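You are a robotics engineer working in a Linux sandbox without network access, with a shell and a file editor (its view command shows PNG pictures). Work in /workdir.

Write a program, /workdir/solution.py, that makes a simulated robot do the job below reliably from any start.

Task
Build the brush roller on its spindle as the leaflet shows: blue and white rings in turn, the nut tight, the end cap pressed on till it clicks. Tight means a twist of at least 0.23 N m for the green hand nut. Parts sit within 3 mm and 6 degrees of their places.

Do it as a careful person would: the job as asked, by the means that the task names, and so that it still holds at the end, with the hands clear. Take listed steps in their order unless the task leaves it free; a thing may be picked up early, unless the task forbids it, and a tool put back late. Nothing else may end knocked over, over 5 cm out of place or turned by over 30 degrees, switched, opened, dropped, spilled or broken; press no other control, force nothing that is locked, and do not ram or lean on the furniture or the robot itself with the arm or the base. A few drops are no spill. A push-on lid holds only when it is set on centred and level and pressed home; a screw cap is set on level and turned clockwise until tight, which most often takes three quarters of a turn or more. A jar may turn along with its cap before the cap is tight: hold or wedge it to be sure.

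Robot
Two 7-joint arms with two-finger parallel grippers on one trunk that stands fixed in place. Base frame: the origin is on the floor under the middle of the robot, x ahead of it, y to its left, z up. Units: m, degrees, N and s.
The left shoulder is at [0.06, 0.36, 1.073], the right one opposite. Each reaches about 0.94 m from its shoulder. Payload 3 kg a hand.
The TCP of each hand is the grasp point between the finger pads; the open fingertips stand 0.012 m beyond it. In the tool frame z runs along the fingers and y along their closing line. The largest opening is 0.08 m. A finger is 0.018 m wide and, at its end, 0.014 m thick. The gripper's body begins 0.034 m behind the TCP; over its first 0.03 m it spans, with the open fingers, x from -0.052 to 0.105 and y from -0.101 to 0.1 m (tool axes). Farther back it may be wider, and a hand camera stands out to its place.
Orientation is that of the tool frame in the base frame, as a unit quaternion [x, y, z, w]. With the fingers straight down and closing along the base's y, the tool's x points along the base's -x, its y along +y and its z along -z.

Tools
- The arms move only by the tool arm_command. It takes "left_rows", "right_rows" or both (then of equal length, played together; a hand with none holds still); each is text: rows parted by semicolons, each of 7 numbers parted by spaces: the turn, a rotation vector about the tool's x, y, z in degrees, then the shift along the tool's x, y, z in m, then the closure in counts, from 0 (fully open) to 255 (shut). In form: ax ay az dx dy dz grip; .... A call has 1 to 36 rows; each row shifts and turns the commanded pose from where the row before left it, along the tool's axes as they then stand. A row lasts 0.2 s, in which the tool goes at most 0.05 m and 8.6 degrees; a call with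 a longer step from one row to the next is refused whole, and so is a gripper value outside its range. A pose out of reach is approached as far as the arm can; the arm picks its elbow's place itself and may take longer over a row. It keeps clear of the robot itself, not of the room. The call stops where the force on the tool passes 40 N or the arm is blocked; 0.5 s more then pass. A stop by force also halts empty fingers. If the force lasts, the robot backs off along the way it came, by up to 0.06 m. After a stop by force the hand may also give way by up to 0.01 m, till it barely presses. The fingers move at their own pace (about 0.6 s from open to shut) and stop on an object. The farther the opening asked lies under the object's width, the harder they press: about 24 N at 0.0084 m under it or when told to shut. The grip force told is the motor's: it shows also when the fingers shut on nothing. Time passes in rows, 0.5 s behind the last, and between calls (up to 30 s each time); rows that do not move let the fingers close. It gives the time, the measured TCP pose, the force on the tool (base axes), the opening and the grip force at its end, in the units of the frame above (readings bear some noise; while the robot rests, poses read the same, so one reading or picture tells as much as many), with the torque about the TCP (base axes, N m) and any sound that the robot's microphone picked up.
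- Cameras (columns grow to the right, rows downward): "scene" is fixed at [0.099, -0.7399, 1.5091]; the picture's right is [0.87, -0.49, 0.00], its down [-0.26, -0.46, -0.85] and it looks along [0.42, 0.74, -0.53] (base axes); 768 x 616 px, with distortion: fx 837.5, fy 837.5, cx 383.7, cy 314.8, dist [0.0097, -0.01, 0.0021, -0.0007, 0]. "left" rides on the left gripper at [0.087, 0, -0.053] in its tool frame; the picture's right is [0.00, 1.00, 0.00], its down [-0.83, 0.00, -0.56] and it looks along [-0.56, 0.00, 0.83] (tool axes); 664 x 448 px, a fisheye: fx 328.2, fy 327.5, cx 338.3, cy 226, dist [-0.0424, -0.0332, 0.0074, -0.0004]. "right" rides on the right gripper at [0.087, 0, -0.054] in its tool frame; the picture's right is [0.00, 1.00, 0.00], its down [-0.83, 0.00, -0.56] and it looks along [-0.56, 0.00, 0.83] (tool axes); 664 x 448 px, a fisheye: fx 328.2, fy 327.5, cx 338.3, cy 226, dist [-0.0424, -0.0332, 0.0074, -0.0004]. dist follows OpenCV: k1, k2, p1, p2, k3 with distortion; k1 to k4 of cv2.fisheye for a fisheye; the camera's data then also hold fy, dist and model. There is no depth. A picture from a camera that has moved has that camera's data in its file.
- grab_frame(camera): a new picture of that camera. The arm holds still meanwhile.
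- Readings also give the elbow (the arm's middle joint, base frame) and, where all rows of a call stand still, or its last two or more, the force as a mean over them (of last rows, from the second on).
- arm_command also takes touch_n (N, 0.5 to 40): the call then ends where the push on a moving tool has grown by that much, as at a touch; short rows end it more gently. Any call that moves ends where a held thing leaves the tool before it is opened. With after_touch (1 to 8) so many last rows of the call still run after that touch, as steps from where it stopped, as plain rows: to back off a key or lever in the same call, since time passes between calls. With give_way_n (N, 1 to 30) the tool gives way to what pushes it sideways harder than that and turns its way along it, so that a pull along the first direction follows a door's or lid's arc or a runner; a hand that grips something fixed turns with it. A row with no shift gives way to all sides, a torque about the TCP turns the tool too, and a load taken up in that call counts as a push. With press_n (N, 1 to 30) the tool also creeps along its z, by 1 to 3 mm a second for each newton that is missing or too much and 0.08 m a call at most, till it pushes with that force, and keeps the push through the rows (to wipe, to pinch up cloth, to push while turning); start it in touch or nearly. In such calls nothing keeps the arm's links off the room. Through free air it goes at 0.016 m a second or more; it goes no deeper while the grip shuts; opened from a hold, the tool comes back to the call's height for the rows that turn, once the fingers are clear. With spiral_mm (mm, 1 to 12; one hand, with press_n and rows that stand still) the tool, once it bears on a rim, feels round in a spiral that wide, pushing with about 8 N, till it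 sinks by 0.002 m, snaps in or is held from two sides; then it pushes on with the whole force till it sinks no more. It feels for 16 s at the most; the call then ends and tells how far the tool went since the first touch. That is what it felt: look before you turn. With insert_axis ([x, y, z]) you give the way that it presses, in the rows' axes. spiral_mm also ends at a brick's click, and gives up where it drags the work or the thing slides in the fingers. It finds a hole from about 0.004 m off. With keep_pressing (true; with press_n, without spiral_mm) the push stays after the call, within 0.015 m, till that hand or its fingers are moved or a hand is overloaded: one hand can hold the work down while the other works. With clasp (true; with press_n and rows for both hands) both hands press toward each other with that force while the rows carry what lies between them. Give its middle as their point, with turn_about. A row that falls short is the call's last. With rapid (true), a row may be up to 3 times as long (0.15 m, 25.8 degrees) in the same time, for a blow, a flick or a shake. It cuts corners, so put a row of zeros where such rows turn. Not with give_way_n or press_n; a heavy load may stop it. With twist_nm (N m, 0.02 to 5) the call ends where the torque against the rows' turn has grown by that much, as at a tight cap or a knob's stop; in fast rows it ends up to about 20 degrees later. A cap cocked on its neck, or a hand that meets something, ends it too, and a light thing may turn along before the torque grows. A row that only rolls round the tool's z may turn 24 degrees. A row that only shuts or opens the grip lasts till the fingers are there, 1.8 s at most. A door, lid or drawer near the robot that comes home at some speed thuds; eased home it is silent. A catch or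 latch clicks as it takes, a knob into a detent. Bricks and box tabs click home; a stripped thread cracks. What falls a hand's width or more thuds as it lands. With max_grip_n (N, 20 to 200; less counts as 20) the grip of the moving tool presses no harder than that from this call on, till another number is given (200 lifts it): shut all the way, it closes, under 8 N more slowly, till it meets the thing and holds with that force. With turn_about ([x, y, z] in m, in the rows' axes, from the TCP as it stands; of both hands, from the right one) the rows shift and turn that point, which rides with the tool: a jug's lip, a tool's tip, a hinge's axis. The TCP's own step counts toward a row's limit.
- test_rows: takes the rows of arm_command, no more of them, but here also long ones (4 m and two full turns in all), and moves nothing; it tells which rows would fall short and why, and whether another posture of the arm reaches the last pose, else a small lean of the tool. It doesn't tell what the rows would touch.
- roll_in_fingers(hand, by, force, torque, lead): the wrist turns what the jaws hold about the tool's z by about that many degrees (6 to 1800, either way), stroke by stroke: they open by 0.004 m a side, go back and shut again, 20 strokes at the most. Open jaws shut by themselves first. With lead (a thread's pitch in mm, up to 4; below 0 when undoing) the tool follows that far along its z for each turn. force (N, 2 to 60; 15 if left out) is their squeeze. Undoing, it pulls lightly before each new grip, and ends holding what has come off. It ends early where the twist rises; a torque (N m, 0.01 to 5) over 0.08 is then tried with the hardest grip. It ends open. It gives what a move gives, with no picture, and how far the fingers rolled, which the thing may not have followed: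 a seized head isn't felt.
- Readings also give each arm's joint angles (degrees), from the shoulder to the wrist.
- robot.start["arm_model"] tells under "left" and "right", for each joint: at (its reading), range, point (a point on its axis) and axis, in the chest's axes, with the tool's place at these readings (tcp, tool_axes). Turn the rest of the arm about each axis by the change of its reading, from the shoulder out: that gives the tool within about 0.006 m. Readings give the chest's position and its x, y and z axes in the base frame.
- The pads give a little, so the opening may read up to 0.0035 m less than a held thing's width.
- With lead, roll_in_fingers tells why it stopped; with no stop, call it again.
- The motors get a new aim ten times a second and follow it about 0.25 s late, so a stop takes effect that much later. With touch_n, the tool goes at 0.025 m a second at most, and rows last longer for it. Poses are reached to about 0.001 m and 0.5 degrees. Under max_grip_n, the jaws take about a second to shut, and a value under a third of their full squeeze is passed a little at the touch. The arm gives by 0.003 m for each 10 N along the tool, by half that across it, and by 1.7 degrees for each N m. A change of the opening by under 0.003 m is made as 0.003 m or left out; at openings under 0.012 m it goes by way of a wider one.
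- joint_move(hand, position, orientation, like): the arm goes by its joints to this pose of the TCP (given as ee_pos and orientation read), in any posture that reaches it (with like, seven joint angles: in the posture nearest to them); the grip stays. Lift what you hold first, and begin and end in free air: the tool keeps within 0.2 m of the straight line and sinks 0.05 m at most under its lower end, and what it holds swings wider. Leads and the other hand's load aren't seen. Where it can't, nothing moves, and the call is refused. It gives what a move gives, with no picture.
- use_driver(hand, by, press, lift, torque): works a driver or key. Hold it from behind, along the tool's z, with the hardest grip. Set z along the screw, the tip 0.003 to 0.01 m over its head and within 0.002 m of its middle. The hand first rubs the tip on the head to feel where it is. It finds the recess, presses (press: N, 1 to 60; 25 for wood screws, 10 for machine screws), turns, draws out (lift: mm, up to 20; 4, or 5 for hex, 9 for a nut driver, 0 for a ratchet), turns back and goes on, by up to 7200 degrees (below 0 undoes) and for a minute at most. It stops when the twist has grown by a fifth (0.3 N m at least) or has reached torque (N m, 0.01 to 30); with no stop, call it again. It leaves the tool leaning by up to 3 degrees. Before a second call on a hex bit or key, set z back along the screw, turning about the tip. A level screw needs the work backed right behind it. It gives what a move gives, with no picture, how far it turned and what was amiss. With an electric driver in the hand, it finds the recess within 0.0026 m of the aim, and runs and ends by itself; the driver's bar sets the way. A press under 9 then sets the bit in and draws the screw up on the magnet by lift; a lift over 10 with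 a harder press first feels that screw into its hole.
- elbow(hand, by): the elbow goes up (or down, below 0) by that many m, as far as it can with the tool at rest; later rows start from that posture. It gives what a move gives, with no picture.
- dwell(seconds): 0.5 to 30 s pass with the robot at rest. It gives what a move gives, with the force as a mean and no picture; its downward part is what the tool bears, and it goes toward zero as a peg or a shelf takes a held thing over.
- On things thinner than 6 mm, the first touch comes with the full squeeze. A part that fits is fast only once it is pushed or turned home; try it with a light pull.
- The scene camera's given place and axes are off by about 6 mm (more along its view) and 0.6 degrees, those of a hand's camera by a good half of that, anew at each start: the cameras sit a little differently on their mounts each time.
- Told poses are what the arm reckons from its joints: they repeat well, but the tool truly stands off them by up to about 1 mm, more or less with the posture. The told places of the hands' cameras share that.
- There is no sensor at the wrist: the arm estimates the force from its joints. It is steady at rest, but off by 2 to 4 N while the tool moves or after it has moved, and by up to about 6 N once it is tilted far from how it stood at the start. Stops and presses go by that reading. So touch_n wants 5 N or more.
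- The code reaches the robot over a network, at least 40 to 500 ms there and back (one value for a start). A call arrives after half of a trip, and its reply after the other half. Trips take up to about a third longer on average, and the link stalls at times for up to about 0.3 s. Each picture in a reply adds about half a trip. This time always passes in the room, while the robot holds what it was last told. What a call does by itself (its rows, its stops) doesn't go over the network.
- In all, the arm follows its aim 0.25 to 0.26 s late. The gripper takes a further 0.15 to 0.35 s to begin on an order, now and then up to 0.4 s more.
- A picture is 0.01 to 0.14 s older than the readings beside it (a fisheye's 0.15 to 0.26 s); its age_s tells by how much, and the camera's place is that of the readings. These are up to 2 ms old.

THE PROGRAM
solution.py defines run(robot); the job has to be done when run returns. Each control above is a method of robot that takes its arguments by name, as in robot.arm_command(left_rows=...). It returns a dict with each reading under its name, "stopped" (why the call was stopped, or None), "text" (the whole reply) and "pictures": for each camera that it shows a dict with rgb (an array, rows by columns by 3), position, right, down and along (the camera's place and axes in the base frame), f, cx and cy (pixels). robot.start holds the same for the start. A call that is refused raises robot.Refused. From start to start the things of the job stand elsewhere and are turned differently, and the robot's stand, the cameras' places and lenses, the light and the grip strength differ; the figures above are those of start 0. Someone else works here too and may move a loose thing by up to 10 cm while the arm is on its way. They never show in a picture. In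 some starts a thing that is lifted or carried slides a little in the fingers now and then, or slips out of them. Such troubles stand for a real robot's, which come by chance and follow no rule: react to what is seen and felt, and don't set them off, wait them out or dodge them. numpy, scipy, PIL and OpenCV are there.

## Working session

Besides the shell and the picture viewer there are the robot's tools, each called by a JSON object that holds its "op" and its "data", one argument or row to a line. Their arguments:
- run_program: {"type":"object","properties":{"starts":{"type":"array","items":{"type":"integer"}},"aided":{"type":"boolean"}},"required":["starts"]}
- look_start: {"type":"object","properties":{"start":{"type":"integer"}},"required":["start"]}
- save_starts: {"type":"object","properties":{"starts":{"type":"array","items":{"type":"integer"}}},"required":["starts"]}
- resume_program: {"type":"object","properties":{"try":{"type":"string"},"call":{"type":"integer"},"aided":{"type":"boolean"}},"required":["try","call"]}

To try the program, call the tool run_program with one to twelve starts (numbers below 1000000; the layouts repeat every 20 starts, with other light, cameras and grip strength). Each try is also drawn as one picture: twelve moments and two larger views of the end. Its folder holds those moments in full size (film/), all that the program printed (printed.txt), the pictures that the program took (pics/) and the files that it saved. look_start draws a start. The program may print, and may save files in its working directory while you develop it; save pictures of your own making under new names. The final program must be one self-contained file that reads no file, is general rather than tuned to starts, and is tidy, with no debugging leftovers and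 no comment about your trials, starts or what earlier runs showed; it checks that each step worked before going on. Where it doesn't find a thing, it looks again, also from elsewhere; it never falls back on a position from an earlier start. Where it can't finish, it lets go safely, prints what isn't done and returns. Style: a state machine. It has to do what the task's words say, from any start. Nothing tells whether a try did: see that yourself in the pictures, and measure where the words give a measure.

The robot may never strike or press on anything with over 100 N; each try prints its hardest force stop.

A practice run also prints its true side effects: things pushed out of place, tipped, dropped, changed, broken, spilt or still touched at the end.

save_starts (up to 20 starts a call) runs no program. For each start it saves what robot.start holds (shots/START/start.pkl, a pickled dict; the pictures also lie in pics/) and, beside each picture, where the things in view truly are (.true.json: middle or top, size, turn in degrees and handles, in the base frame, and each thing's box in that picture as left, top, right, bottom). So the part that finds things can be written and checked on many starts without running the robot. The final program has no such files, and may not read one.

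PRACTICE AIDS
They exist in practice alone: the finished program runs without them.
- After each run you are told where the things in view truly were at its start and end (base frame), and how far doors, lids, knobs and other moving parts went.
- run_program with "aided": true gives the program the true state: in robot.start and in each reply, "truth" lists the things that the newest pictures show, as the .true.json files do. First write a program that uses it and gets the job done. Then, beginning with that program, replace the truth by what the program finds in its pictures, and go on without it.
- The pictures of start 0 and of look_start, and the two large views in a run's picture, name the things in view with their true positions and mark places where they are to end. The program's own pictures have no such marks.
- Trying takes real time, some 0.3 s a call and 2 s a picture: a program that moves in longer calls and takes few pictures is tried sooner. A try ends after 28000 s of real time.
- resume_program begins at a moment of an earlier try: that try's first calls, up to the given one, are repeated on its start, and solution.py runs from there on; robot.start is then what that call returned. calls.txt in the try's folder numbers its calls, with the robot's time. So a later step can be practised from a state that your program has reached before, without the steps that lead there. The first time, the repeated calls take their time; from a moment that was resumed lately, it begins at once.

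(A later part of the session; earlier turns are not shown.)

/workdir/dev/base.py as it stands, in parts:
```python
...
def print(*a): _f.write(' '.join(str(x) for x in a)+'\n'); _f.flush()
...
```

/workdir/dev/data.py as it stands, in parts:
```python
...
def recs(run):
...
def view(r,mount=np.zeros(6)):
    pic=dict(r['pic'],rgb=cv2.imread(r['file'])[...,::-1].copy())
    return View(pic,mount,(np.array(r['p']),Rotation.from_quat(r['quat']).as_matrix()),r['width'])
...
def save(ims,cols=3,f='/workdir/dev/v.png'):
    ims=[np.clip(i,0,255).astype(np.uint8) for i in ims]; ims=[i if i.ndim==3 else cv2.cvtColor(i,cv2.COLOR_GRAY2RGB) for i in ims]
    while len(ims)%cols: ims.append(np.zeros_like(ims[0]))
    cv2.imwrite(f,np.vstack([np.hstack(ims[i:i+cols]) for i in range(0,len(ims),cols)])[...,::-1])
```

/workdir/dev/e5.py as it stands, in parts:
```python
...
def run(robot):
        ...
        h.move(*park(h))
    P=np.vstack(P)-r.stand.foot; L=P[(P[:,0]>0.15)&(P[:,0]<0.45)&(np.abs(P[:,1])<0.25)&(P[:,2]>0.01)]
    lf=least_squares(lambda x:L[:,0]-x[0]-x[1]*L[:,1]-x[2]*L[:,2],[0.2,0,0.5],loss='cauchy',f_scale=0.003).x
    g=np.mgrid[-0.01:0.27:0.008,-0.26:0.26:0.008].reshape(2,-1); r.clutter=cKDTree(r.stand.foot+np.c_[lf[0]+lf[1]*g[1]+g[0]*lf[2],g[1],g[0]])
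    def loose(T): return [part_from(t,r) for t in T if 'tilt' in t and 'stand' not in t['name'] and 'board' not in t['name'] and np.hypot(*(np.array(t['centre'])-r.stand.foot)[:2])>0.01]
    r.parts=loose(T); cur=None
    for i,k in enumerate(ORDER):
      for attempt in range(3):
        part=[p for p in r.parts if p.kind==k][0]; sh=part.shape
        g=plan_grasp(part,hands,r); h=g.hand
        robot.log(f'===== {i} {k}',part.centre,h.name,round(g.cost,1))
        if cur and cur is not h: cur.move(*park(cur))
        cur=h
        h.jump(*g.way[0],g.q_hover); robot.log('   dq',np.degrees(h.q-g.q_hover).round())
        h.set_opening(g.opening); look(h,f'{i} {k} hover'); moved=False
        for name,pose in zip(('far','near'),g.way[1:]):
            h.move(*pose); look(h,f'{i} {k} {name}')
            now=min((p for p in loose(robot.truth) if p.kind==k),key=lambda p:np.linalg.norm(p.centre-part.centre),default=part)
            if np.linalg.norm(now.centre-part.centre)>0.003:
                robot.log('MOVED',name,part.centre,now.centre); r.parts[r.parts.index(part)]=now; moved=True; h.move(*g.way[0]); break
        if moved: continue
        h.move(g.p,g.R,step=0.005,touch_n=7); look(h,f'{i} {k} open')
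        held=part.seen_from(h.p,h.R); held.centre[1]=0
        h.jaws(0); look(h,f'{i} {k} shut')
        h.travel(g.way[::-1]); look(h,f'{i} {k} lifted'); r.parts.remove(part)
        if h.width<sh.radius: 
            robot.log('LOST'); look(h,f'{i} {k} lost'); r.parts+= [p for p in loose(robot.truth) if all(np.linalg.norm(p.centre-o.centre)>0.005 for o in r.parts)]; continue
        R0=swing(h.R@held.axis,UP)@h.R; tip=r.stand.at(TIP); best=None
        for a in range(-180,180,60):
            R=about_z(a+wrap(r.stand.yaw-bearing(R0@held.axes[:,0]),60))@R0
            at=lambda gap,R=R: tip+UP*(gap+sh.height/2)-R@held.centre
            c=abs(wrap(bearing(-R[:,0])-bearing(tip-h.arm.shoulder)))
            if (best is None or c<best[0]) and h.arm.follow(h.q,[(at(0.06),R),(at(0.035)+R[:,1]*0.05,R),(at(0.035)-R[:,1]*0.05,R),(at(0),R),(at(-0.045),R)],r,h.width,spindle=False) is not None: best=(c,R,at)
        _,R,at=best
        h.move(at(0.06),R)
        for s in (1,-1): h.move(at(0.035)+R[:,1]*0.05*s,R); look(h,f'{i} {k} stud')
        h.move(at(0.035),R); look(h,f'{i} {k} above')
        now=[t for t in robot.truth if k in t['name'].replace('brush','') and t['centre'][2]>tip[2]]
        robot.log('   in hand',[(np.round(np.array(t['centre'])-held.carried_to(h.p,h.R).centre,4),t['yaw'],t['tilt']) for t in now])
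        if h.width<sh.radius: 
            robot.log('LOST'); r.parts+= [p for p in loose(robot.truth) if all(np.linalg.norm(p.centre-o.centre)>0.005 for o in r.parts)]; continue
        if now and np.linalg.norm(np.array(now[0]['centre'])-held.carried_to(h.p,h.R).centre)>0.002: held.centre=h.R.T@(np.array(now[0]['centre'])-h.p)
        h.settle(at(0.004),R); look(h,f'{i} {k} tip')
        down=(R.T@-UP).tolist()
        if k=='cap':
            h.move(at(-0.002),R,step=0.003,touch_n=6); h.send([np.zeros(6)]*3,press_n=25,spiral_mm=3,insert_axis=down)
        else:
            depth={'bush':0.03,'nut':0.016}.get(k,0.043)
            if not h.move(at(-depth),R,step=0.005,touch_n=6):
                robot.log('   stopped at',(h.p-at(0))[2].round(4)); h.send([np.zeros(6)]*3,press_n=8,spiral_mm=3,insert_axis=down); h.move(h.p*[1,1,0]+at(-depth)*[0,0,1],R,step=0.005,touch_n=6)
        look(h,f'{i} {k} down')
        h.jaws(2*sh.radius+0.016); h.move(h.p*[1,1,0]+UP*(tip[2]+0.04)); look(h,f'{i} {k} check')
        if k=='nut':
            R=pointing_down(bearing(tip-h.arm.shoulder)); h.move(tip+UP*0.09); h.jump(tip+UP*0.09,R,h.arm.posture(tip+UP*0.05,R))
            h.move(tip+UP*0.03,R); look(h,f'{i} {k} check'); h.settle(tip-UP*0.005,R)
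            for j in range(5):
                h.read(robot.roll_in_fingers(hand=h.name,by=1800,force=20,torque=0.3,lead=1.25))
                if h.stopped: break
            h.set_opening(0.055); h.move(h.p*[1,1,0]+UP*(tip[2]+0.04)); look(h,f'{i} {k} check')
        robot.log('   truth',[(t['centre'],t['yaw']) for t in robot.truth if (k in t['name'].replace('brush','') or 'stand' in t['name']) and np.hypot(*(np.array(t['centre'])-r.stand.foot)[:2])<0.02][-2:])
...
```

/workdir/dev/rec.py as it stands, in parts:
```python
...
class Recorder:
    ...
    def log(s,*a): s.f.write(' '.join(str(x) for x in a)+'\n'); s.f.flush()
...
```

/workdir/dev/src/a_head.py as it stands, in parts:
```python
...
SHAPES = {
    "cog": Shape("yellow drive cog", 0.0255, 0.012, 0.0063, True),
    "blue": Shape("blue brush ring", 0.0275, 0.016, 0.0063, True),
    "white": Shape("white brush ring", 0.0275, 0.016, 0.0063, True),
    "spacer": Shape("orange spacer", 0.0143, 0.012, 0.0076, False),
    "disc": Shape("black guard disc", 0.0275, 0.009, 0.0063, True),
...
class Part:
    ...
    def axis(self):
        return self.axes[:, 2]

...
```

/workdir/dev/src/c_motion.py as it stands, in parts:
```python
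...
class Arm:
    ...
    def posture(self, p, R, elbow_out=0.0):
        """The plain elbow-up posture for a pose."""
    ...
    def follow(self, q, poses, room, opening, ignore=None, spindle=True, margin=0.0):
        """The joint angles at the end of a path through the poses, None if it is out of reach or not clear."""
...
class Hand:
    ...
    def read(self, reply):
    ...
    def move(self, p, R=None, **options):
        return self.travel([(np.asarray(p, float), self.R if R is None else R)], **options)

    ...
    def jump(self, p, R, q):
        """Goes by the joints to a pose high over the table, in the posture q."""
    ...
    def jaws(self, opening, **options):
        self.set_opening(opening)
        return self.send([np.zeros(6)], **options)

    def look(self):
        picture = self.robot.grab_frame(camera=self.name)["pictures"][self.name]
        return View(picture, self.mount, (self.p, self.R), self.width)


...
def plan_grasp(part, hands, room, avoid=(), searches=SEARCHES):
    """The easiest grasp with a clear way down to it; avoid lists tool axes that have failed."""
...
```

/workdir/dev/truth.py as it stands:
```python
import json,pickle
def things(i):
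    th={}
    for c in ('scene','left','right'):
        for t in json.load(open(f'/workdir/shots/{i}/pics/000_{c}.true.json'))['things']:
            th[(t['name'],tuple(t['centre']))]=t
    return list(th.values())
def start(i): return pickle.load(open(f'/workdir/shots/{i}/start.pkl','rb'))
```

View /workdir/dev/v.png

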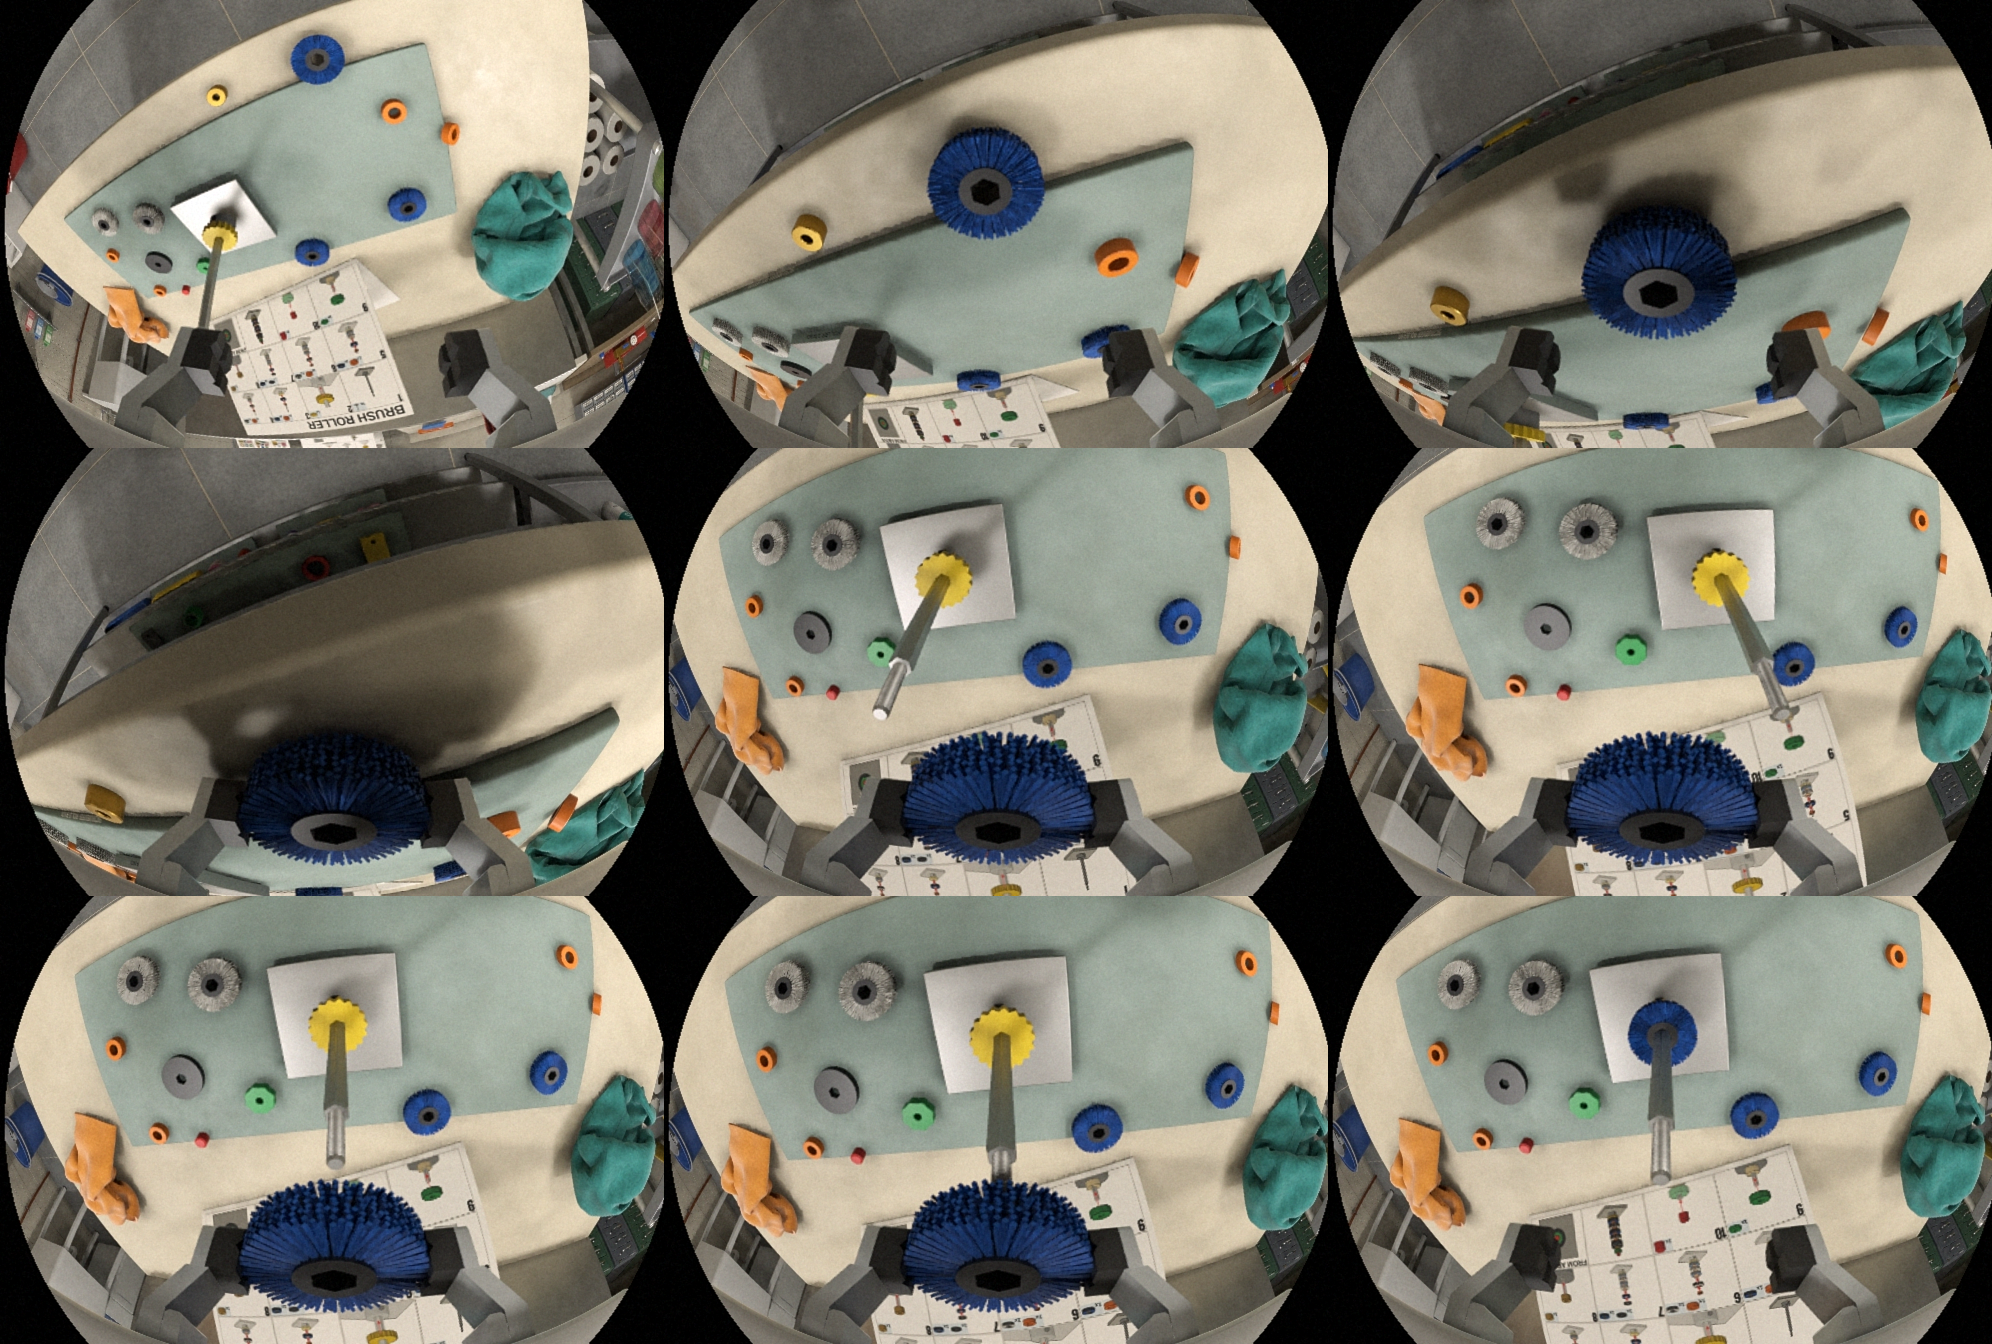

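```bash
cd /workdir/dev; python - <<'EOF'
s=open('e5.py').read()
s=s.replace("if 'tilt' in t and 'stand' not in t['name'] and 'board' not in t['name'] and","if 'tilt' in t and t['centre'][2]<0.8 and any(k in t['name'].replace('brush','') for k in SHAPES) and 'stand' not in t['name'] and 'board' not in t['name'] and 'leaflet' not in t['name'] and 'towel' not in t['name'] and 'bucket' not in t['name'] and")
s=s.replace("        part=[p for p in r.parts if p.kind==k][0]; sh=part.shape\n        g=plan_grasp(part,hands,r); h=g.hand\n",
"""        gs=[(plan_grasp(p,hands,r),p) for p in r.parts if p.kind==k and p.axis[2]>0.6]; gs=[x for x in gs if x[0]]
        if not gs: robot.log('NO GRASP',k); break
        g,part=max(gs,key=lambda x:x[0].cost); sh=part.shape; h=g.hand
""")
s=s.replace("; look(h,f'{i} {k} open')","").replace("; look(h,f'{i} {k} shut')","").replace("; look(h,f'{i} {k} lifted')","").replace("; look(h,f'{i} {k} tip')","").replace("        look(h,f'{i} {k} down')\n","")
s=s.replace("""h.arm.follow(h.q,[(at(0.06),R),(at(0.035)+R[:,1]*0.05,R),(at(0.035)-R[:,1]*0.05,R),(at(0),R),(at(-0.045),R)],r,h.width,spindle=False) is not None: best=(c,R,at)
        _,R,at=best
        h.move(at(0.06),R)
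""","""(q:=h.arm.posture(at(0.08),R,10)) is not None and h.arm.follow(q,[(at(0.035)+R[:,1]*0.05,R),(at(0.035)-R[:,1]*0.05,R),(at(0),R),(at(-0.045),R)],r,h.width,spindle=False) is not None: best=(c,R,at,q)
        _,R,at,q=best
        h.jump(at(0.08),R,q)
""")
s=s.replace("robot.log('LOST'); r.parts+=","robot.log('LOST'); h.jaws(0.08); look(h,f'{i} {k} lost'); r.parts+=")
open('e6.py','w').write(s)
EOF
cat src/a_head.py src/b_view.py src/c_motion.py rec.py e6.py > ../solution.py; python -c "
import ast;ast.parse(open('/workdir/solution.py').read())"; python - <<'EOF'
import sys; sys.path.insert(0,'/workdir/dev')
from truth import *
print(sorted({t['name'] for i in range(20) for t in things(i)}))
EOF
```

```text
['black guard disc', 'brass bush', 'green hand nut', 'orange spacer', 'orange towel', 'red end cap', 'scrubber roller kit board', 'soft white brush ring', 'spindle stand', 'stiff blue brush ring', 'yellow drive cog']
```

{"op": "run_program", "data": {
  "starts": [46,57,40,43],
  "aided": true
}}

```text
start 46: the program ran to its end; ended at 988 s after 515 calls; force stops 0; side effects: none; picture: runs/008_start46/film.png
truly, at the start (base frame, m): yellow drive cog middle [0.66, 0.271, 0.756], turned -79.0 degrees; stiff blue brush ring middle [0.546, 0.219, 0.758], turned 14.0 degrees; orange spacer middle [0.474, 0.103, 0.746], turned -113.0 degrees; soft white brush ring middle [0.747, -0.016, 0.758], turned -12.0 degrees; orange spacer middle [0.774, 0.063, 0.756], turned -94.0 degrees; stiff blue brush ring middle [0.736, 0.236, 0.758], turned 171.0 degrees; orange spacer middle [0.552, -0.305, 0.756], turned -90.0 degrees; soft white brush ring middle [0.546, -0.185, 0.758], turned -81.0 degrees; orange spacer middle [0.664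, -0.115, 0.756], turned 55.0 degrees; stiff blue brush ring middle [0.563, 0.107, 0.758], turned 142.0 degrees; black guard disc middle [0.746, -0.193, 0.754], turned 130.0 degrees; brass bush middle [0.711, 0.146, 0.756], turned -147.0 degrees; green hand nut middle [0.662, -0.204, 0.757], turned -115.0 degrees; red end cap middle [0.57, -0.112, 0.757], turned -101.0 degrees; spindle stand middle [0.64, -0.015, 0.861], turned -90.0 degrees; scrubber roller kit board middle [0.64, -0.015, 0.745], turned -90.0 degrees
truly, at the end (base frame, m): yellow drive cog middle [0.64, -0.016, 0.792], turned -90.0 degrees; stiff blue brush ring middle [0.64, -0.016, 0.806], turned 30.0 degrees; orange spacer middle [0.641, -0.014, 0.875], turned -148.0 degrees; soft white brush ring middle [0.64, -0.016, 0.889], turned 90.0 degrees; stiff blue brush ring middle [0.64, -0.015, 0.917], turned 150.0 degrees; orange spacer middle [0.64, -0.015, 0.903], turned -90.0 degrees; soft white brush ring middle [0.64, -0.016, 0.834], turned -90.0 degrees; orange spacer middle [0.641, -0.015, 0.847], turned 31.0 degrees; stiff blue brush ring middle [0.64, -0.016, 0.861], turned 148.0 degrees; black guard disc middle [0.64, -0.015, 0.929], turned 142.0 degrees; brass bush middle [0.64, -0.015, 0.943], turned -150.0 degrees; green hand nut middle [0.64, -0.015, 0.956], turned -109.0 degrees; red end cap middle [0.64, -0.015, 0.973], turned -92.0 degrees

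start 57: the program crashed; ended at 331 s after 271 calls; force stops 0; side effects: br disc1 is still touched; picture: runs/008_start57/film.png
truly, at the start (base frame, m): yellow drive cog middle [0.555, 0.179, 0.756], turned -155.0 degrees; stiff blue brush ring middle [0.642, 0.334, 0.758], turned -26.0 degrees; orange spacer middle [0.713, 0.316, 0.756], turned 70.0 degrees; soft white brush ring middle [0.584, 0.076, 0.758], turned -171.0 degrees; orange spacer middle [0.724, 0.385, 0.756], turned -96.0 degrees; stiff blue brush ring middle [0.803, 0.156, 0.758], turned -94.0 degrees; orange spacer middle [0.789, -0.151, 0.756], turned -169.0 degrees; soft white brush ring middle [0.628, -0.147, 0.758], turned 2.0 degrees; orange spacer middle [0.732, -0.194, 0.756], turned -42.0 degrees; stiff blue brush ring middle [0.801, 0.307, 0.758], turned 95.0 degrees; black guard disc middle [0.674, -0.047, 0.754], turned -91.0 degrees; brass bush middle [0.739, 0.26, 0.756], turned -58.0 degrees; green hand nut middle [0.706, -0.115, 0.757], turned -1.0 degrees; red end cap middle [0.793, 0.039, 0.757], turned 136.0 degrees; spindle stand middle [0.69, 0.085, 0.861], turned -90.0 degrees; scrubber roller kit board middle [0.69, 0.085, 0.745], turned -90.0 degrees
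truly, at the end (base frame, m): yellow drive cog middle [0.69, 0.085, 0.792], turned -150.0 degrees; stiff blue brush ring middle [0.642, 0.334, 0.758], turned -26.0 degrees; orange spacer middle [0.69, 0.086, 0.82], turned 30.0 degrees; soft white brush ring middle [0.584, 0.076, 1.058], turned -172.0 degrees; orange spacer middle [0.724, 0.385, 0.756], turned -96.0 degrees; stiff blue brush ring middle [0.69, 0.085, 0.806], turned -90.0 degrees; orange spacer middle [0.689, 0.086, 0.848], turned -150.0 degrees; soft white brush ring middle [0.69, 0.085, 0.834], turned 30.0 degrees; orange spacer middle [0.691, 0.085, 0.876], turned -30.0 degrees; stiff blue brush ring middle [0.69, 0.085, 0.862], turned 90.0 degrees; black guard disc middle [0.674, -0.047, 0.754], turned -91.0 degrees; brass bush middle [0.739, 0.26, 0.756], turned -58.0 degrees; green hand nut middle [0.706, -0.115, 0.757], turned -1.0 degrees; red end cap middle [0.793, 0.039, 0.757], turned 136.0 degrees; spindle stand middle [0.69, 0.085, 0.861], turned -90.0 degrees; scrubber roller kit board middle [0.69, 0.085, 0.745], turned -90.0 degrees
Traceback (most recent call last):
  File "solution.py", line 640, in run
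    _,R,at,q=best
    ^^^^^^^^
TypeError: cannot unpack non-iterable NoneType object

start 40: the program crashed; ended at 5 s after 4 calls; force stops 0; side effects: none; picture: runs/008_start40/film.png
truly, at the start (base frame, m): yellow drive cog middle [0.801, 0.379, 0.756], turned 88.0 degrees; stiff blue brush ring middle [0.569, 0.275, 0.758], turned -74.0 degrees; orange spacer middle [0.734, 0.416, 0.756], turned -76.0 degrees; soft white brush ring middle [0.584, 0.07, 0.758], turned -168.0 degrees; orange spacer middle [0.524, 0.378, 0.746], turned -8.0 degrees; stiff blue brush ring middle [0.69, 0.26, 0.758], turned -90.0 degrees; orange spacer middle [0.807, 0.085, 0.756], turned -121.0 degrees; soft white brush ring middle [0.581, -0.098, 0.758], turned -22.0 degrees; orange spacer middle [0.784, -0.053, 0.756], turned 80.0 degrees; stiff blue brush ring middle [0.606, 0.378, 0.758], turned -23.0 degrees; black guard disc middle [0.717, -0.057, 0.754], turned 115.0 degrees; brass bush middle [0.825, 0.258, 0.756], turned -131.0 degrees; green hand nut middle [0.775, 0.01, 0.757], turned -90.0 degrees; red end cap middle [0.699, -0.136, 0.757], turned 104.0 degrees
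truly, at the end (base frame, m): yellow drive cog middle [0.801, 0.379, 0.756], turned 88.0 degrees; stiff blue brush ring middle [0.569, 0.275, 0.758], turned -74.0 degrees; orange spacer middle [0.734, 0.416, 0.756], turned -76.0 degrees; soft white brush ring middle [0.584, 0.07, 0.758], turned -168.0 degrees; orange spacer middle [0.524, 0.378, 0.746], turned -8.0 degrees; stiff blue brush ring middle [0.69, 0.26, 0.758], turned -90.0 degrees; orange spacer middle [0.807, 0.085, 0.756], turned -121.0 degrees; soft white brush ring middle [0.581, -0.098, 0.758], turned -22.0 degrees; orange spacer middle [0.784, -0.053, 0.756], turned 80.0 degrees; stiff blue brush ring middle [0.606, 0.378, 0.758], turned -23.0 degrees; black guard disc middle [0.717, -0.057, 0.754], turned 115.0 degrees; brass bush middle [0.825, 0.258, 0.756], turned -131.0 degrees; green hand nut middle [0.775, 0.01, 0.757], turned -90.0 degrees; red end cap middle [0.699, -0.136, 0.757], turned 104.0 degrees
Traceback (most recent call last):
  File "solution.py", line 598, in run
    r=Room(); T=robot.start['truth']; st=[t for t in T if 'stand' in t['name']][0]
                                         ~~~~~~~~~~~~~~~~~~~~~~~~~~~~~~~~~~~~~~^^^
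IndexError: list index out of range

start 43: the program ran to its end; ended at 715 s after 509 calls; force stops 0; side effects: none; picture: runs/008_start43/film.png
truly, at the start (base frame, m): yellow drive cog middle [0.751, 0.167, 0.756], turned 93.0 degrees; stiff blue brush ring middle [0.619, 0.426, 0.755], turned 89.0 degrees; orange spacer middle [0.472, 0.391, 0.746], turned -74.0 degrees; soft white brush ring middle [0.577, -0.203, 0.758], turned 79.0 degrees; orange spacer middle [0.495, 0.148, 0.754], turned 3.0 degrees; stiff blue brush ring middle [0.595, 0.202, 0.758], turned -15.0 degrees; orange spacer middle [0.673, -0.206, 0.756], turned -135.0 degrees; soft white brush ring middle [0.551, -0.039, 0.758], turned 31.0 degrees; orange spacer middle [0.665, -0.043, 0.756], turned -21.0 degrees; stiff blue brush ring middle [0.47, 0.3, 0.748], turned -83.0 degrees; black guard disc middle [0.719, -0.113, 0.754], turned -19.0 degrees; brass bush middle [0.526, 0.368, 0.756], turned -115.0 degrees; green hand nut middle [0.742, 0.025, 0.757], turned -157.0 degrees; red end cap middle [0.732, -0.198, 0.757], turned -33.0 degrees; spindle stand middle [0.64, 0.085, 0.861], turned -90.0 degrees; scrubber roller kit board middle [0.64, 0.085, 0.745], turned -90.0 degrees
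truly, at the end (base frame, m): yellow drive cog middle [0.64, 0.086, 0.792], turned 90.0 degrees; stiff blue brush ring middle [0.64, 0.085, 0.806], turned -30.0 degrees; orange spacer middle [0.64, 0.085, 0.875], turned -90.0 degrees; soft white brush ring middle [0.64, 0.086, 0.889], turned 89.0 degrees; orange spacer middle [0.64, 0.085, 0.82], turned -31.0 degrees; stiff blue brush ring middle [0.64, 0.085, 0.861], turned -30.0 degrees; orange spacer middle [0.641, 0.086, 0.903], turned -90.0 degrees; soft white brush ring middle [0.64, 0.085, 0.834], turned 30.0 degrees; orange spacer middle [0.64, 0.085, 0.847], turned -30.0 degrees; stiff blue brush ring middle [0.64, 0.086, 0.917], turned -90.0 degrees; black guard disc middle [0.64, 0.085, 0.929], turned 30.0 degrees; brass bush middle [0.64, 0.086, 0.943], turned -150.0 degrees; green hand nut middle [0.64, 0.085, 0.956], turned -171.0 degrees; red end cap middle [0.64, 0.085, 0.972], turned -32.0 degrees
```

```bash
cd /workdir; for r in 008_start46 008_start43 008_start57; do echo == $r; grep -E "=====|LOST|MOVED|STOP|in hand|stopped at|REFUSED|roll|snap|NO GR" runs/$r/log.txt | cut -c1-260; done
```

```text
== 008_start46
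===== 0 cog [0.66  0.271 0.756] left 0.0
   in hand [(array([ 0.0002, -0.0004, -0.0001]), -90.0, 0)]
===== 1 blue [0.546 0.219 0.758] left 0.0
   in hand [(array([-0.0004,  0.0001,  0.0008]), 30.0, 0)]
===== 2 spacer [0.774 0.063 0.756] left 2.7
   in hand [(array([-0.    ,  0.0002,  0.0008]), -90.0, 0)]
===== 3 white [ 0.546 -0.185  0.758] right 0.0
   in hand [(array([ 0.0005, -0.0001, -0.0002]), -90.0, 0)]
===== 4 spacer [ 0.664 -0.115  0.756] right 0.5
   in hand [(array([ 0.0007,  0.0002, -0.0018]), 32.0, 1)]
===== 5 blue [0.563 0.107 0.758] left 0.0
   in hand [(array([-0.    ,  0.0002, -0.0031]), 148.0, 0)]
===== 6 spacer [0.474 0.103 0.746] left 0.1
   in hand [(array([-0.0002, -0.0008, -0.0023]), -148.0, 0)]
===== 7 white [ 0.747 -0.016  0.758] right 7.0
   in hand [(array([ 0.0002,  0.0003, -0.0001]), 90.0, 0)]
===== 8 spacer [ 0.552 -0.305  0.756] right 0.0
   in hand [(array([ 0.0001, -0.0003,  0.0007]), -90.0, 0)]
===== 9 blue [0.736 0.236 0.758] left 0.0
   in hand [(array([-0.0001,  0.0001,  0.0008]), 150.0, 0)]
===== 10 disc [ 0.746 -0.193  0.754] right 0.0
   in hand [(array([-0.0009, -0.0007,  0.0012]), 150.0, 0)]
#393 620s r {'touch_n': 6} p=[0.6399, -0.0151, 0.95] e=[30.4, 0.2, 0.1] F=[3.2, 0.3, -3.5] Mz=0.07 w=0.0546 STOP  the force on the tool changed by as much as was asked 
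   stopped at -0.037
#394 636s r {'press_n': 8, 'spiral_mm': 3, 'insert_axis': [-0.004, -0.0, 1.0]} p=[0.6398, -0.015, 0.9392] e=[31.3, -0.7, 0.3] F=[5.7, 0.6, -3.0] Mz=0.13 w=0.0546 STOP  it sank and bears again, or is held from two sides ['the right tool went since the first tou
===== 11 bush [0.711 0.146 0.756] left 0.0
   in hand [(array([-0.0004, -0.0003, -0.0005]), -150.0, 0)]
===== 12 nut [ 0.662 -0.204  0.757] right 0.1
   in hand [(array([0.0005, 0.0001, 0.0016]), -90.0, 0)]
#475 817s r roll{'by': 1800, 'force': 20, 'torque': 0.3, 'lead': 1.25} p=[0.64, -0.0154, 0.9646] e=[-79.4, -0.0, 0.2] F=[-0.7, -0.7, -1.2] Mz=0.02 w=0.0544  ['fingers rolled: 1010.0', 'strokes: 7']
#476 882s r roll{'by': 1800, 'force': 20, 'torque': 0.3, 'lead': 1.25} p=[0.6402, -0.0154, 0.962] e=[-79.8, 0.0, -0.3] F=[1.0, -1.1, -1.5] Mz=0.04 w=0.0544  ['fingers rolled: 900.0', 'strokes: 6']
#477 920s r roll{'by': 1800, 'force': 20, 'torque': 0.3, 'lead': 1.25} p=[0.6398, -0.0153, 0.9609] e=[56.5, 0.5, 0.1] F=[0.8, -2.4, -0.6] Mz=-0.06 w=0.0544 STOP the twist at the wrist rose to the torque asked for ['fingers rolled: 250.0', 'strokes: 4']
===== 13 cap [ 0.57  -0.112  0.757] right 0.0
   in hand [(array([0.0002, 0.0002, 0.0011]), -90.0, 0)]
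== 008_start43
===== 0 cog [0.751 0.167 0.756] left 1.6
   in hand [(array([-0.0003, -0.0005,  0.0002]), 90.0, 1)]
===== 1 blue [0.619 0.426 0.755] left 1.8
   in hand [(array([ 0.0004, -0.0002, -0.    ]), -30.0, 0)]
===== 2 spacer [0.495 0.148 0.754] left 3.4
   in hand [(array([-0.0002,  0.    ,  0.0001]), -31.0, 1)]
===== 3 white [ 0.551 -0.039  0.758] right 0.0
   in hand [(array([ 0.0007, -0.0001, -0.0004]), 30.0, 0)]
===== 4 spacer [ 0.665 -0.043  0.756] right 0.2
   in hand [(array([0.0002, 0.0007, 0.0001]), -30.0, 0)]
===== 5 blue [0.595 0.202 0.758] left 0.0
   in hand [(array([-0.0007,  0.0002,  0.0004]), -30.0, 0)]
===== 6 spacer [0.472 0.391 0.746] left 0.0
   in hand [(array([-0.0004, -0.0001,  0.0003]), -90.0, 0)]
===== 7 white [ 0.577 -0.203  0.758] right 0.0
   in hand [(array([ 0.0003,  0.0001, -0.0002]), 89.0, 0)]
===== 8 spacer [ 0.673 -0.206  0.756] right 0.0
   in hand [(array([0.001 , 0.0005, 0.0004]), -90.0, 0)]
===== 9 blue [0.47  0.3   0.748] left 0.0
   in hand [(array([ 0.0001, -0.0001, -0.0001]), -90.0, 0)]
#356 388s l {'touch_n': 6} p=[0.64, 0.0842, 0.9505] e=[-17.0, 0.0, 0.2] F=[0.2, 1.3, 1.2] Mz=-0.05 w=0.0547 STOP  the force on the tool changed by as much as was asked 
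   stopped at -0.0365
#357 393s l {'press_n': 8, 'spiral_mm': 3, 'insert_axis': [0.002, -0.002, 1.0]} p=[0.6402, 0.0862, 0.9384] e=[-16.9, -0.2, -0.1] F=[-1.4, 2.4, 2.1] Mz=-0.07 w=0.0547 STOP  it sank and bears again, or is held from two sides ['the left tool went since the first 
===== 10 disc [ 0.719 -0.113  0.754] right 0.1
   in hand [(array([-0.0001,  0.0004,  0.0012]), 30.0, 0)]
===== 11 bush [0.526 0.368 0.756] left 0.0
   in hand [(array([-0.0002, -0.0001, -0.0001]), -149.0, 0)]
===== 12 nut [0.742 0.025 0.757] right 4.6
   in hand [(array([0.0006, 0.0006, 0.0013]), -149.0, 1)]
#469 574s r roll{'by': 1800, 'force': 20, 'torque': 0.3, 'lead': 1.25} p=[0.64, 0.0851, 0.9634] e=[-72.8, -0.2, -1.0] F=[-0.7, -0.5, 1.1] Mz=0.12 w=0.054  ['fingers rolled: 1010.0', 'strokes: 7']
#470 638s r roll{'by': 1800, 'force': 20, 'torque': 0.3, 'lead': 1.25} p=[0.6399, 0.0848, 0.9598] e=[-74.0, -0.2, -0.1] F=[-0.1, -0.6, -0.2] Mz=0.06 w=0.0535  ['fingers rolled: 900.0', 'strokes: 6']
#471 674s r roll{'by': 1800, 'force': 20, 'torque': 0.3, 'lead': 1.25} p=[0.6398, 0.0845, 0.9588] e=[84.3, 0.5, 0.1] F=[0.4, 1.1, 1.1] Mz=0.17 w=0.0535 STOP the twist at the wrist rose to the torque asked for ['fingers rolled: 250.0', 'strokes: 4']
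===== 13 cap [ 0.732 -0.198  0.757] right 1.2
   in hand [(array([0.0006, 0.0005, 0.0011]), -31.0, 1)]
#503 707s r {'press_n': 25, 'spiral_mm': 3, 'insert_axis': [-0.002, -0.001, 1.0]} p=[0.6398, 0.0847, 0.9763] e=[62.9, -0.1, -0.2] F=[-1.2, 1.2, 2.9] Mz=0.13 w=0.0163 STOP  it sank and bears again, or is held from two sides ['the right tool went since the first
== 008_start57
===== 0 cog [0.555 0.179 0.756] left 0.0
   in hand [(array([-0.0006,  0.0004,  0.0002]), -150.0, 0)]
===== 1 blue [0.803 0.156 0.758] left 3.4
   in hand [(array([ 0.0001, -0.0003,  0.0003]), -90.0, 0)]
===== 2 spacer [0.713 0.316 0.756] left 0.1
   in hand [(array([-0.0003,  0.0001,  0.0011]), 30.0, 0)]
===== 3 white [ 0.628 -0.147  0.758] right 0.0
   in hand [(array([-0.0004,  0.0003, -0.0002]), 30.0, 0)]
===== 4 spacer [ 0.789 -0.151  0.756] right 0.0
   in hand [(array([-0.0002,  0.0001, -0.0006]), -150.0, 0)]
===== 5 blue [0.801 0.307 0.758] left 0.0
   in hand [(array([-0.0007,  0.0001,  0.0013]), 90.0, 0)]
===== 6 spacer [ 0.732 -0.194  0.756] right 0.0
   in hand [(array([-0.0001,  0.0005, -0.    ]), -30.0, 0)]
===== 7 white [0.584 0.076 0.758] right 0.0
```

```bash
cd /workdir; for r in 008_start46 008_start43; do tail -16 runs/$r/log.txt | grep -v look | cut -c1-420; echo; done; tail -8 runs/008_start57/log.txt | cut -c1-200; grep -n "#39[2-6]" runs/008_start46/log.txt | cut -c1-500
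```

```text
#502 953s r  p=[0.6401, -0.015, 1.0221] e=[41.2, 0.4, 0.2] F=[0.4, -1.1, -2.0] Mz=0.02 w=0.0164  
   in hand [(array([0.0002, 0.0002, 0.0011]), -90.0, 0)]
#504 955s r  p=[0.6399, -0.0145, 0.9907] e=[40.7, 0.3, 0.1] F=[-1.4, -0.4, -0.3] Mz=0.04 w=0.0164  
#505 956s r  p=[0.64, -0.0147, 0.9909] e=[40.7, 0.4, 0.3] F=[-1.4, -0.1, -0.9] Mz=0.04 w=0.0164  
#506 957s r  p=[0.6412, -0.0151, 0.991] e=[41.2, 0.1, -0.3] F=[-2.6, 0.4, -1.9] Mz=-0.01 w=0.0164  
#507 958s r  p=[0.6401, -0.0144, 0.9899] e=[41.2, 0.4, 0.2] F=[0.4, 0.0, -0.3] Mz=0.07 w=0.0164  
#508 960s r {'touch_n': 6} p=[0.6404, -0.0146, 0.985] e=[40.7, 0.4, 0.3] F=[-0.1, -0.5, -0.4] Mz=0.13 w=0.0164  
#509 978s r {'press_n': 25, 'spiral_mm': 3, 'insert_axis': [-0.006, -0.002, 1.0]} p=[0.6394, -0.0148, 0.978] e=[39.6, 0.0, 0.0] F=[1.5, -2.8, 7.3] Mz=-0.04 w=0.0164  ['the right tool went since the first touch: [-0.0014, 0.0, 0.0]']
#510 980s r  p=[0.6396, -0.0151, 0.978] e=[39.5, 0.0, -0.1] F=[-0.5, -0.7, -1.8] Mz=-0.05 w=0.0332  
#511 981s r  p=[0.6369, -0.0128, 1.0083] e=[40.6, -0.1, -0.1] F=[0.3, -1.2, -1.9] Mz=0.01 w=0.0332  
#512 982s r  p=[0.637, -0.0128, 1.0081] e=[40.5, 0.0, -0.1] F=[-0.2, -1.0, -3.0] Mz=0.01 w=0.0332  
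   truth [([0.64, -0.015, 0.973], -92.0), ([0.64, -0.015, 0.861], -90.0)]
#514 984s r  p=[0.6372, -0.0133, 1.0633] e=[40.5, -0.1, -0.0] F=[1.3, -1.0, -4.0] Mz=-0.08 w=0.0332  
#515 988s r  p=[0.4214, -0.4705, 1.1013] e=[0.3, 0.2, 0.0] F=[0.0, 0.5, -2.1] Mz=0.04 w=0.0332  

#496 697s r  p=[0.6405, 0.0858, 1.0206] e=[63.0, 0.2, -0.0] F=[-0.4, 1.0, 0.2] Mz=0.11 w=0.0163  
   in hand [(array([0.0006, 0.0005, 0.0011]), -31.0, 1)]
#498 698s r  p=[0.6402, 0.0845, 0.9909] e=[63.0, 0.2, -0.0] F=[0.8, 0.0, 1.2] Mz=0.11 w=0.0163  
#499 699s r  p=[0.6395, 0.0854, 0.9896] e=[63.0, 0.2, -0.0] F=[1.4, -0.5, 1.1] Mz=0.12 w=0.0163  
#500 699s r  p=[0.6404, 0.086, 0.9894] e=[63.0, 0.2, -0.0] F=[0.3, -1.7, 0.7] Mz=0.14 w=0.0163  
#501 700s r  p=[0.6402, 0.0847, 0.9911] e=[63.0, -0.2, 0.4] F=[-0.9, 1.2, 0.9] Mz=0.14 w=0.0163  
#502 701s r {'touch_n': 6} p=[0.6402, 0.0851, 0.9835] e=[62.9, 0.1, 0.1] F=[0.5, 1.6, 0.5] Mz=0.21 w=0.0163  
#503 707s r {'press_n': 25, 'spiral_mm': 3, 'insert_axis': [-0.002, -0.001, 1.0]} p=[0.6398, 0.0847, 0.9763] e=[62.9, -0.1, -0.2] F=[-1.2, 1.2, 2.9] Mz=0.13 w=0.0163 STOP  it sank and bears again, or is held from two sides ['the right tool went since the first touch: [-0.0004, -0.0002, -0.0011]', 'heard: snap']
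#504 708s r  p=[0.6398, 0.0847, 0.9763] e=[62.9, -0.1, -0.2] F=[-1.4, 0.8, 0.9] Mz=0.1 w=0.0334  
#505 709s r  p=[0.6402, 0.0847, 1.0127] e=[62.9, -0.1, -0.2] F=[1.4, 2.9, 0.8] Mz=0.03 w=0.0334  
#506 710s r  p=[0.6399, 0.0849, 1.013] e=[62.9, -0.1, -0.2] F=[0.1, 2.4, 0.2] Mz=0.0 w=0.0334  
   truth [([0.64, 0.085, 0.972], -32.0), ([0.64, 0.085, 0.861], -90.0)]
#508 711s r  p=[0.6394, 0.0857, 1.063] e=[62.9, -0.1, -0.2] F=[1.1, 1.1, -1.3] Mz=0.14 w=0.0334  
#509 715s r  p=[0.4191, -0.47, 1.1001] e=[0.1, 0.0, 0.0] F=[0.4, 2.3, -0.5] Mz=0.13 w=0.0334  

#264 322s r  p=[0.5836, 0.0767, 0.8531] e=[39.9, 0.0, 0.3] F=[0.0, -0.6, 0.5] Mz=0.04 w=0.0709  
#265 look r 7 white far
#266 323s r  p=[0.5838, 0.0759, 0.799] e=[40.2, -0.0, 0.1] F=[0.5, 0.0, 0.9] Mz=-0.03 w=0.0709  
#267 324s r  p=[0.5836, 0.0756, 0.7988] e=[40.2, 0.1, 0.1] F=[0.6, -0.1, 0.9] Mz=-0.03 w=0.0709  
#268 look r 7 white near
#269 326s r {'touch_n': 7} p=[0.585, 0.076, 0.7629] e=[40.2, -0.2, -0.1] F=[0.3, -0.3, 0.2] Mz=0.06 w=0.0709  
#270 328s r  p=[0.5847, 0.0761, 0.763] e=[40.2, -0.3, -0.2] F=[0.1, -0.1, 0.5] Mz=-0.05 w=0.0546  
#271 331s r  p=[0.5846, 0.0765, 1.0632] e=[39.6, 0.2, 0.1] F=[-0.2, -0.4, -0.8] Mz=0.05 w=0.0546  
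435:#392 616s r  p=[0.6396, -0.0142, 0.9917] e=[29.9, 0.3, -0.1] F=[0.7, -1.7, -1.4] Mz=0.06 w=0.0546  
436:#393 620s r {'touch_n': 6} p=[0.6399, -0.0151, 0.95] e=[30.4, 0.2, 0.1] F=[3.2, 0.3, -3.5] Mz=0.07 w=0.0546 STOP  the force on the tool changed by as much as was asked 
438:#394 636s r {'press_n': 8, 'spiral_mm': 3, 'insert_axis': [-0.004, -0.0, 1.0]} p=[0.6398, -0.015, 0.9392] e=[31.3, -0.7, 0.3] F=[5.7, 0.6, -3.0] Mz=0.13 w=0.0546 STOP  it sank and bears again, or is held from two sides ['the right tool went since the first touch: [-0.0003, -0.0002, 0.0005]']
439:#395 637s r {'touch_n': 6} p=[0.6402, -0.015, 0.9436] e=[30.3, 0.2, 0.1] F=[4.8, 3.4, -2.4] Mz=0.01 w=0.0546  
440:#396 639s r  p=[0.6404, -0.015, 0.9434] e=[30.3, 0.2, 0.1] F=[0.4, -0.5, -1.8] Mz=-0.01 w=0.0706  
```

```bash
cd /workdir/dev; cat > t1.py <<'EOF'
from data import *
R=recs('../runs/008_start46')
ims=[]
for k in ('0 cog','2 spacer','3 white','10 disc','11 bush','12 nut','13 cap'):
    for t in ('far','near','above'):
        r=[r for r in R if r['tag']==f'{k} {t}'][0]; v=view(r)
        y0={'far':90,'near':170,'above':228}[t]
        ims.append(cv2.resize(v.rgb[y0:y0+220,218:458],None,fx=1.35,fy=1.35,interpolation=cv2.INTER_CUBIC))
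save(ims,6)
EOF
python t1.py
```

```text
(no output)
```

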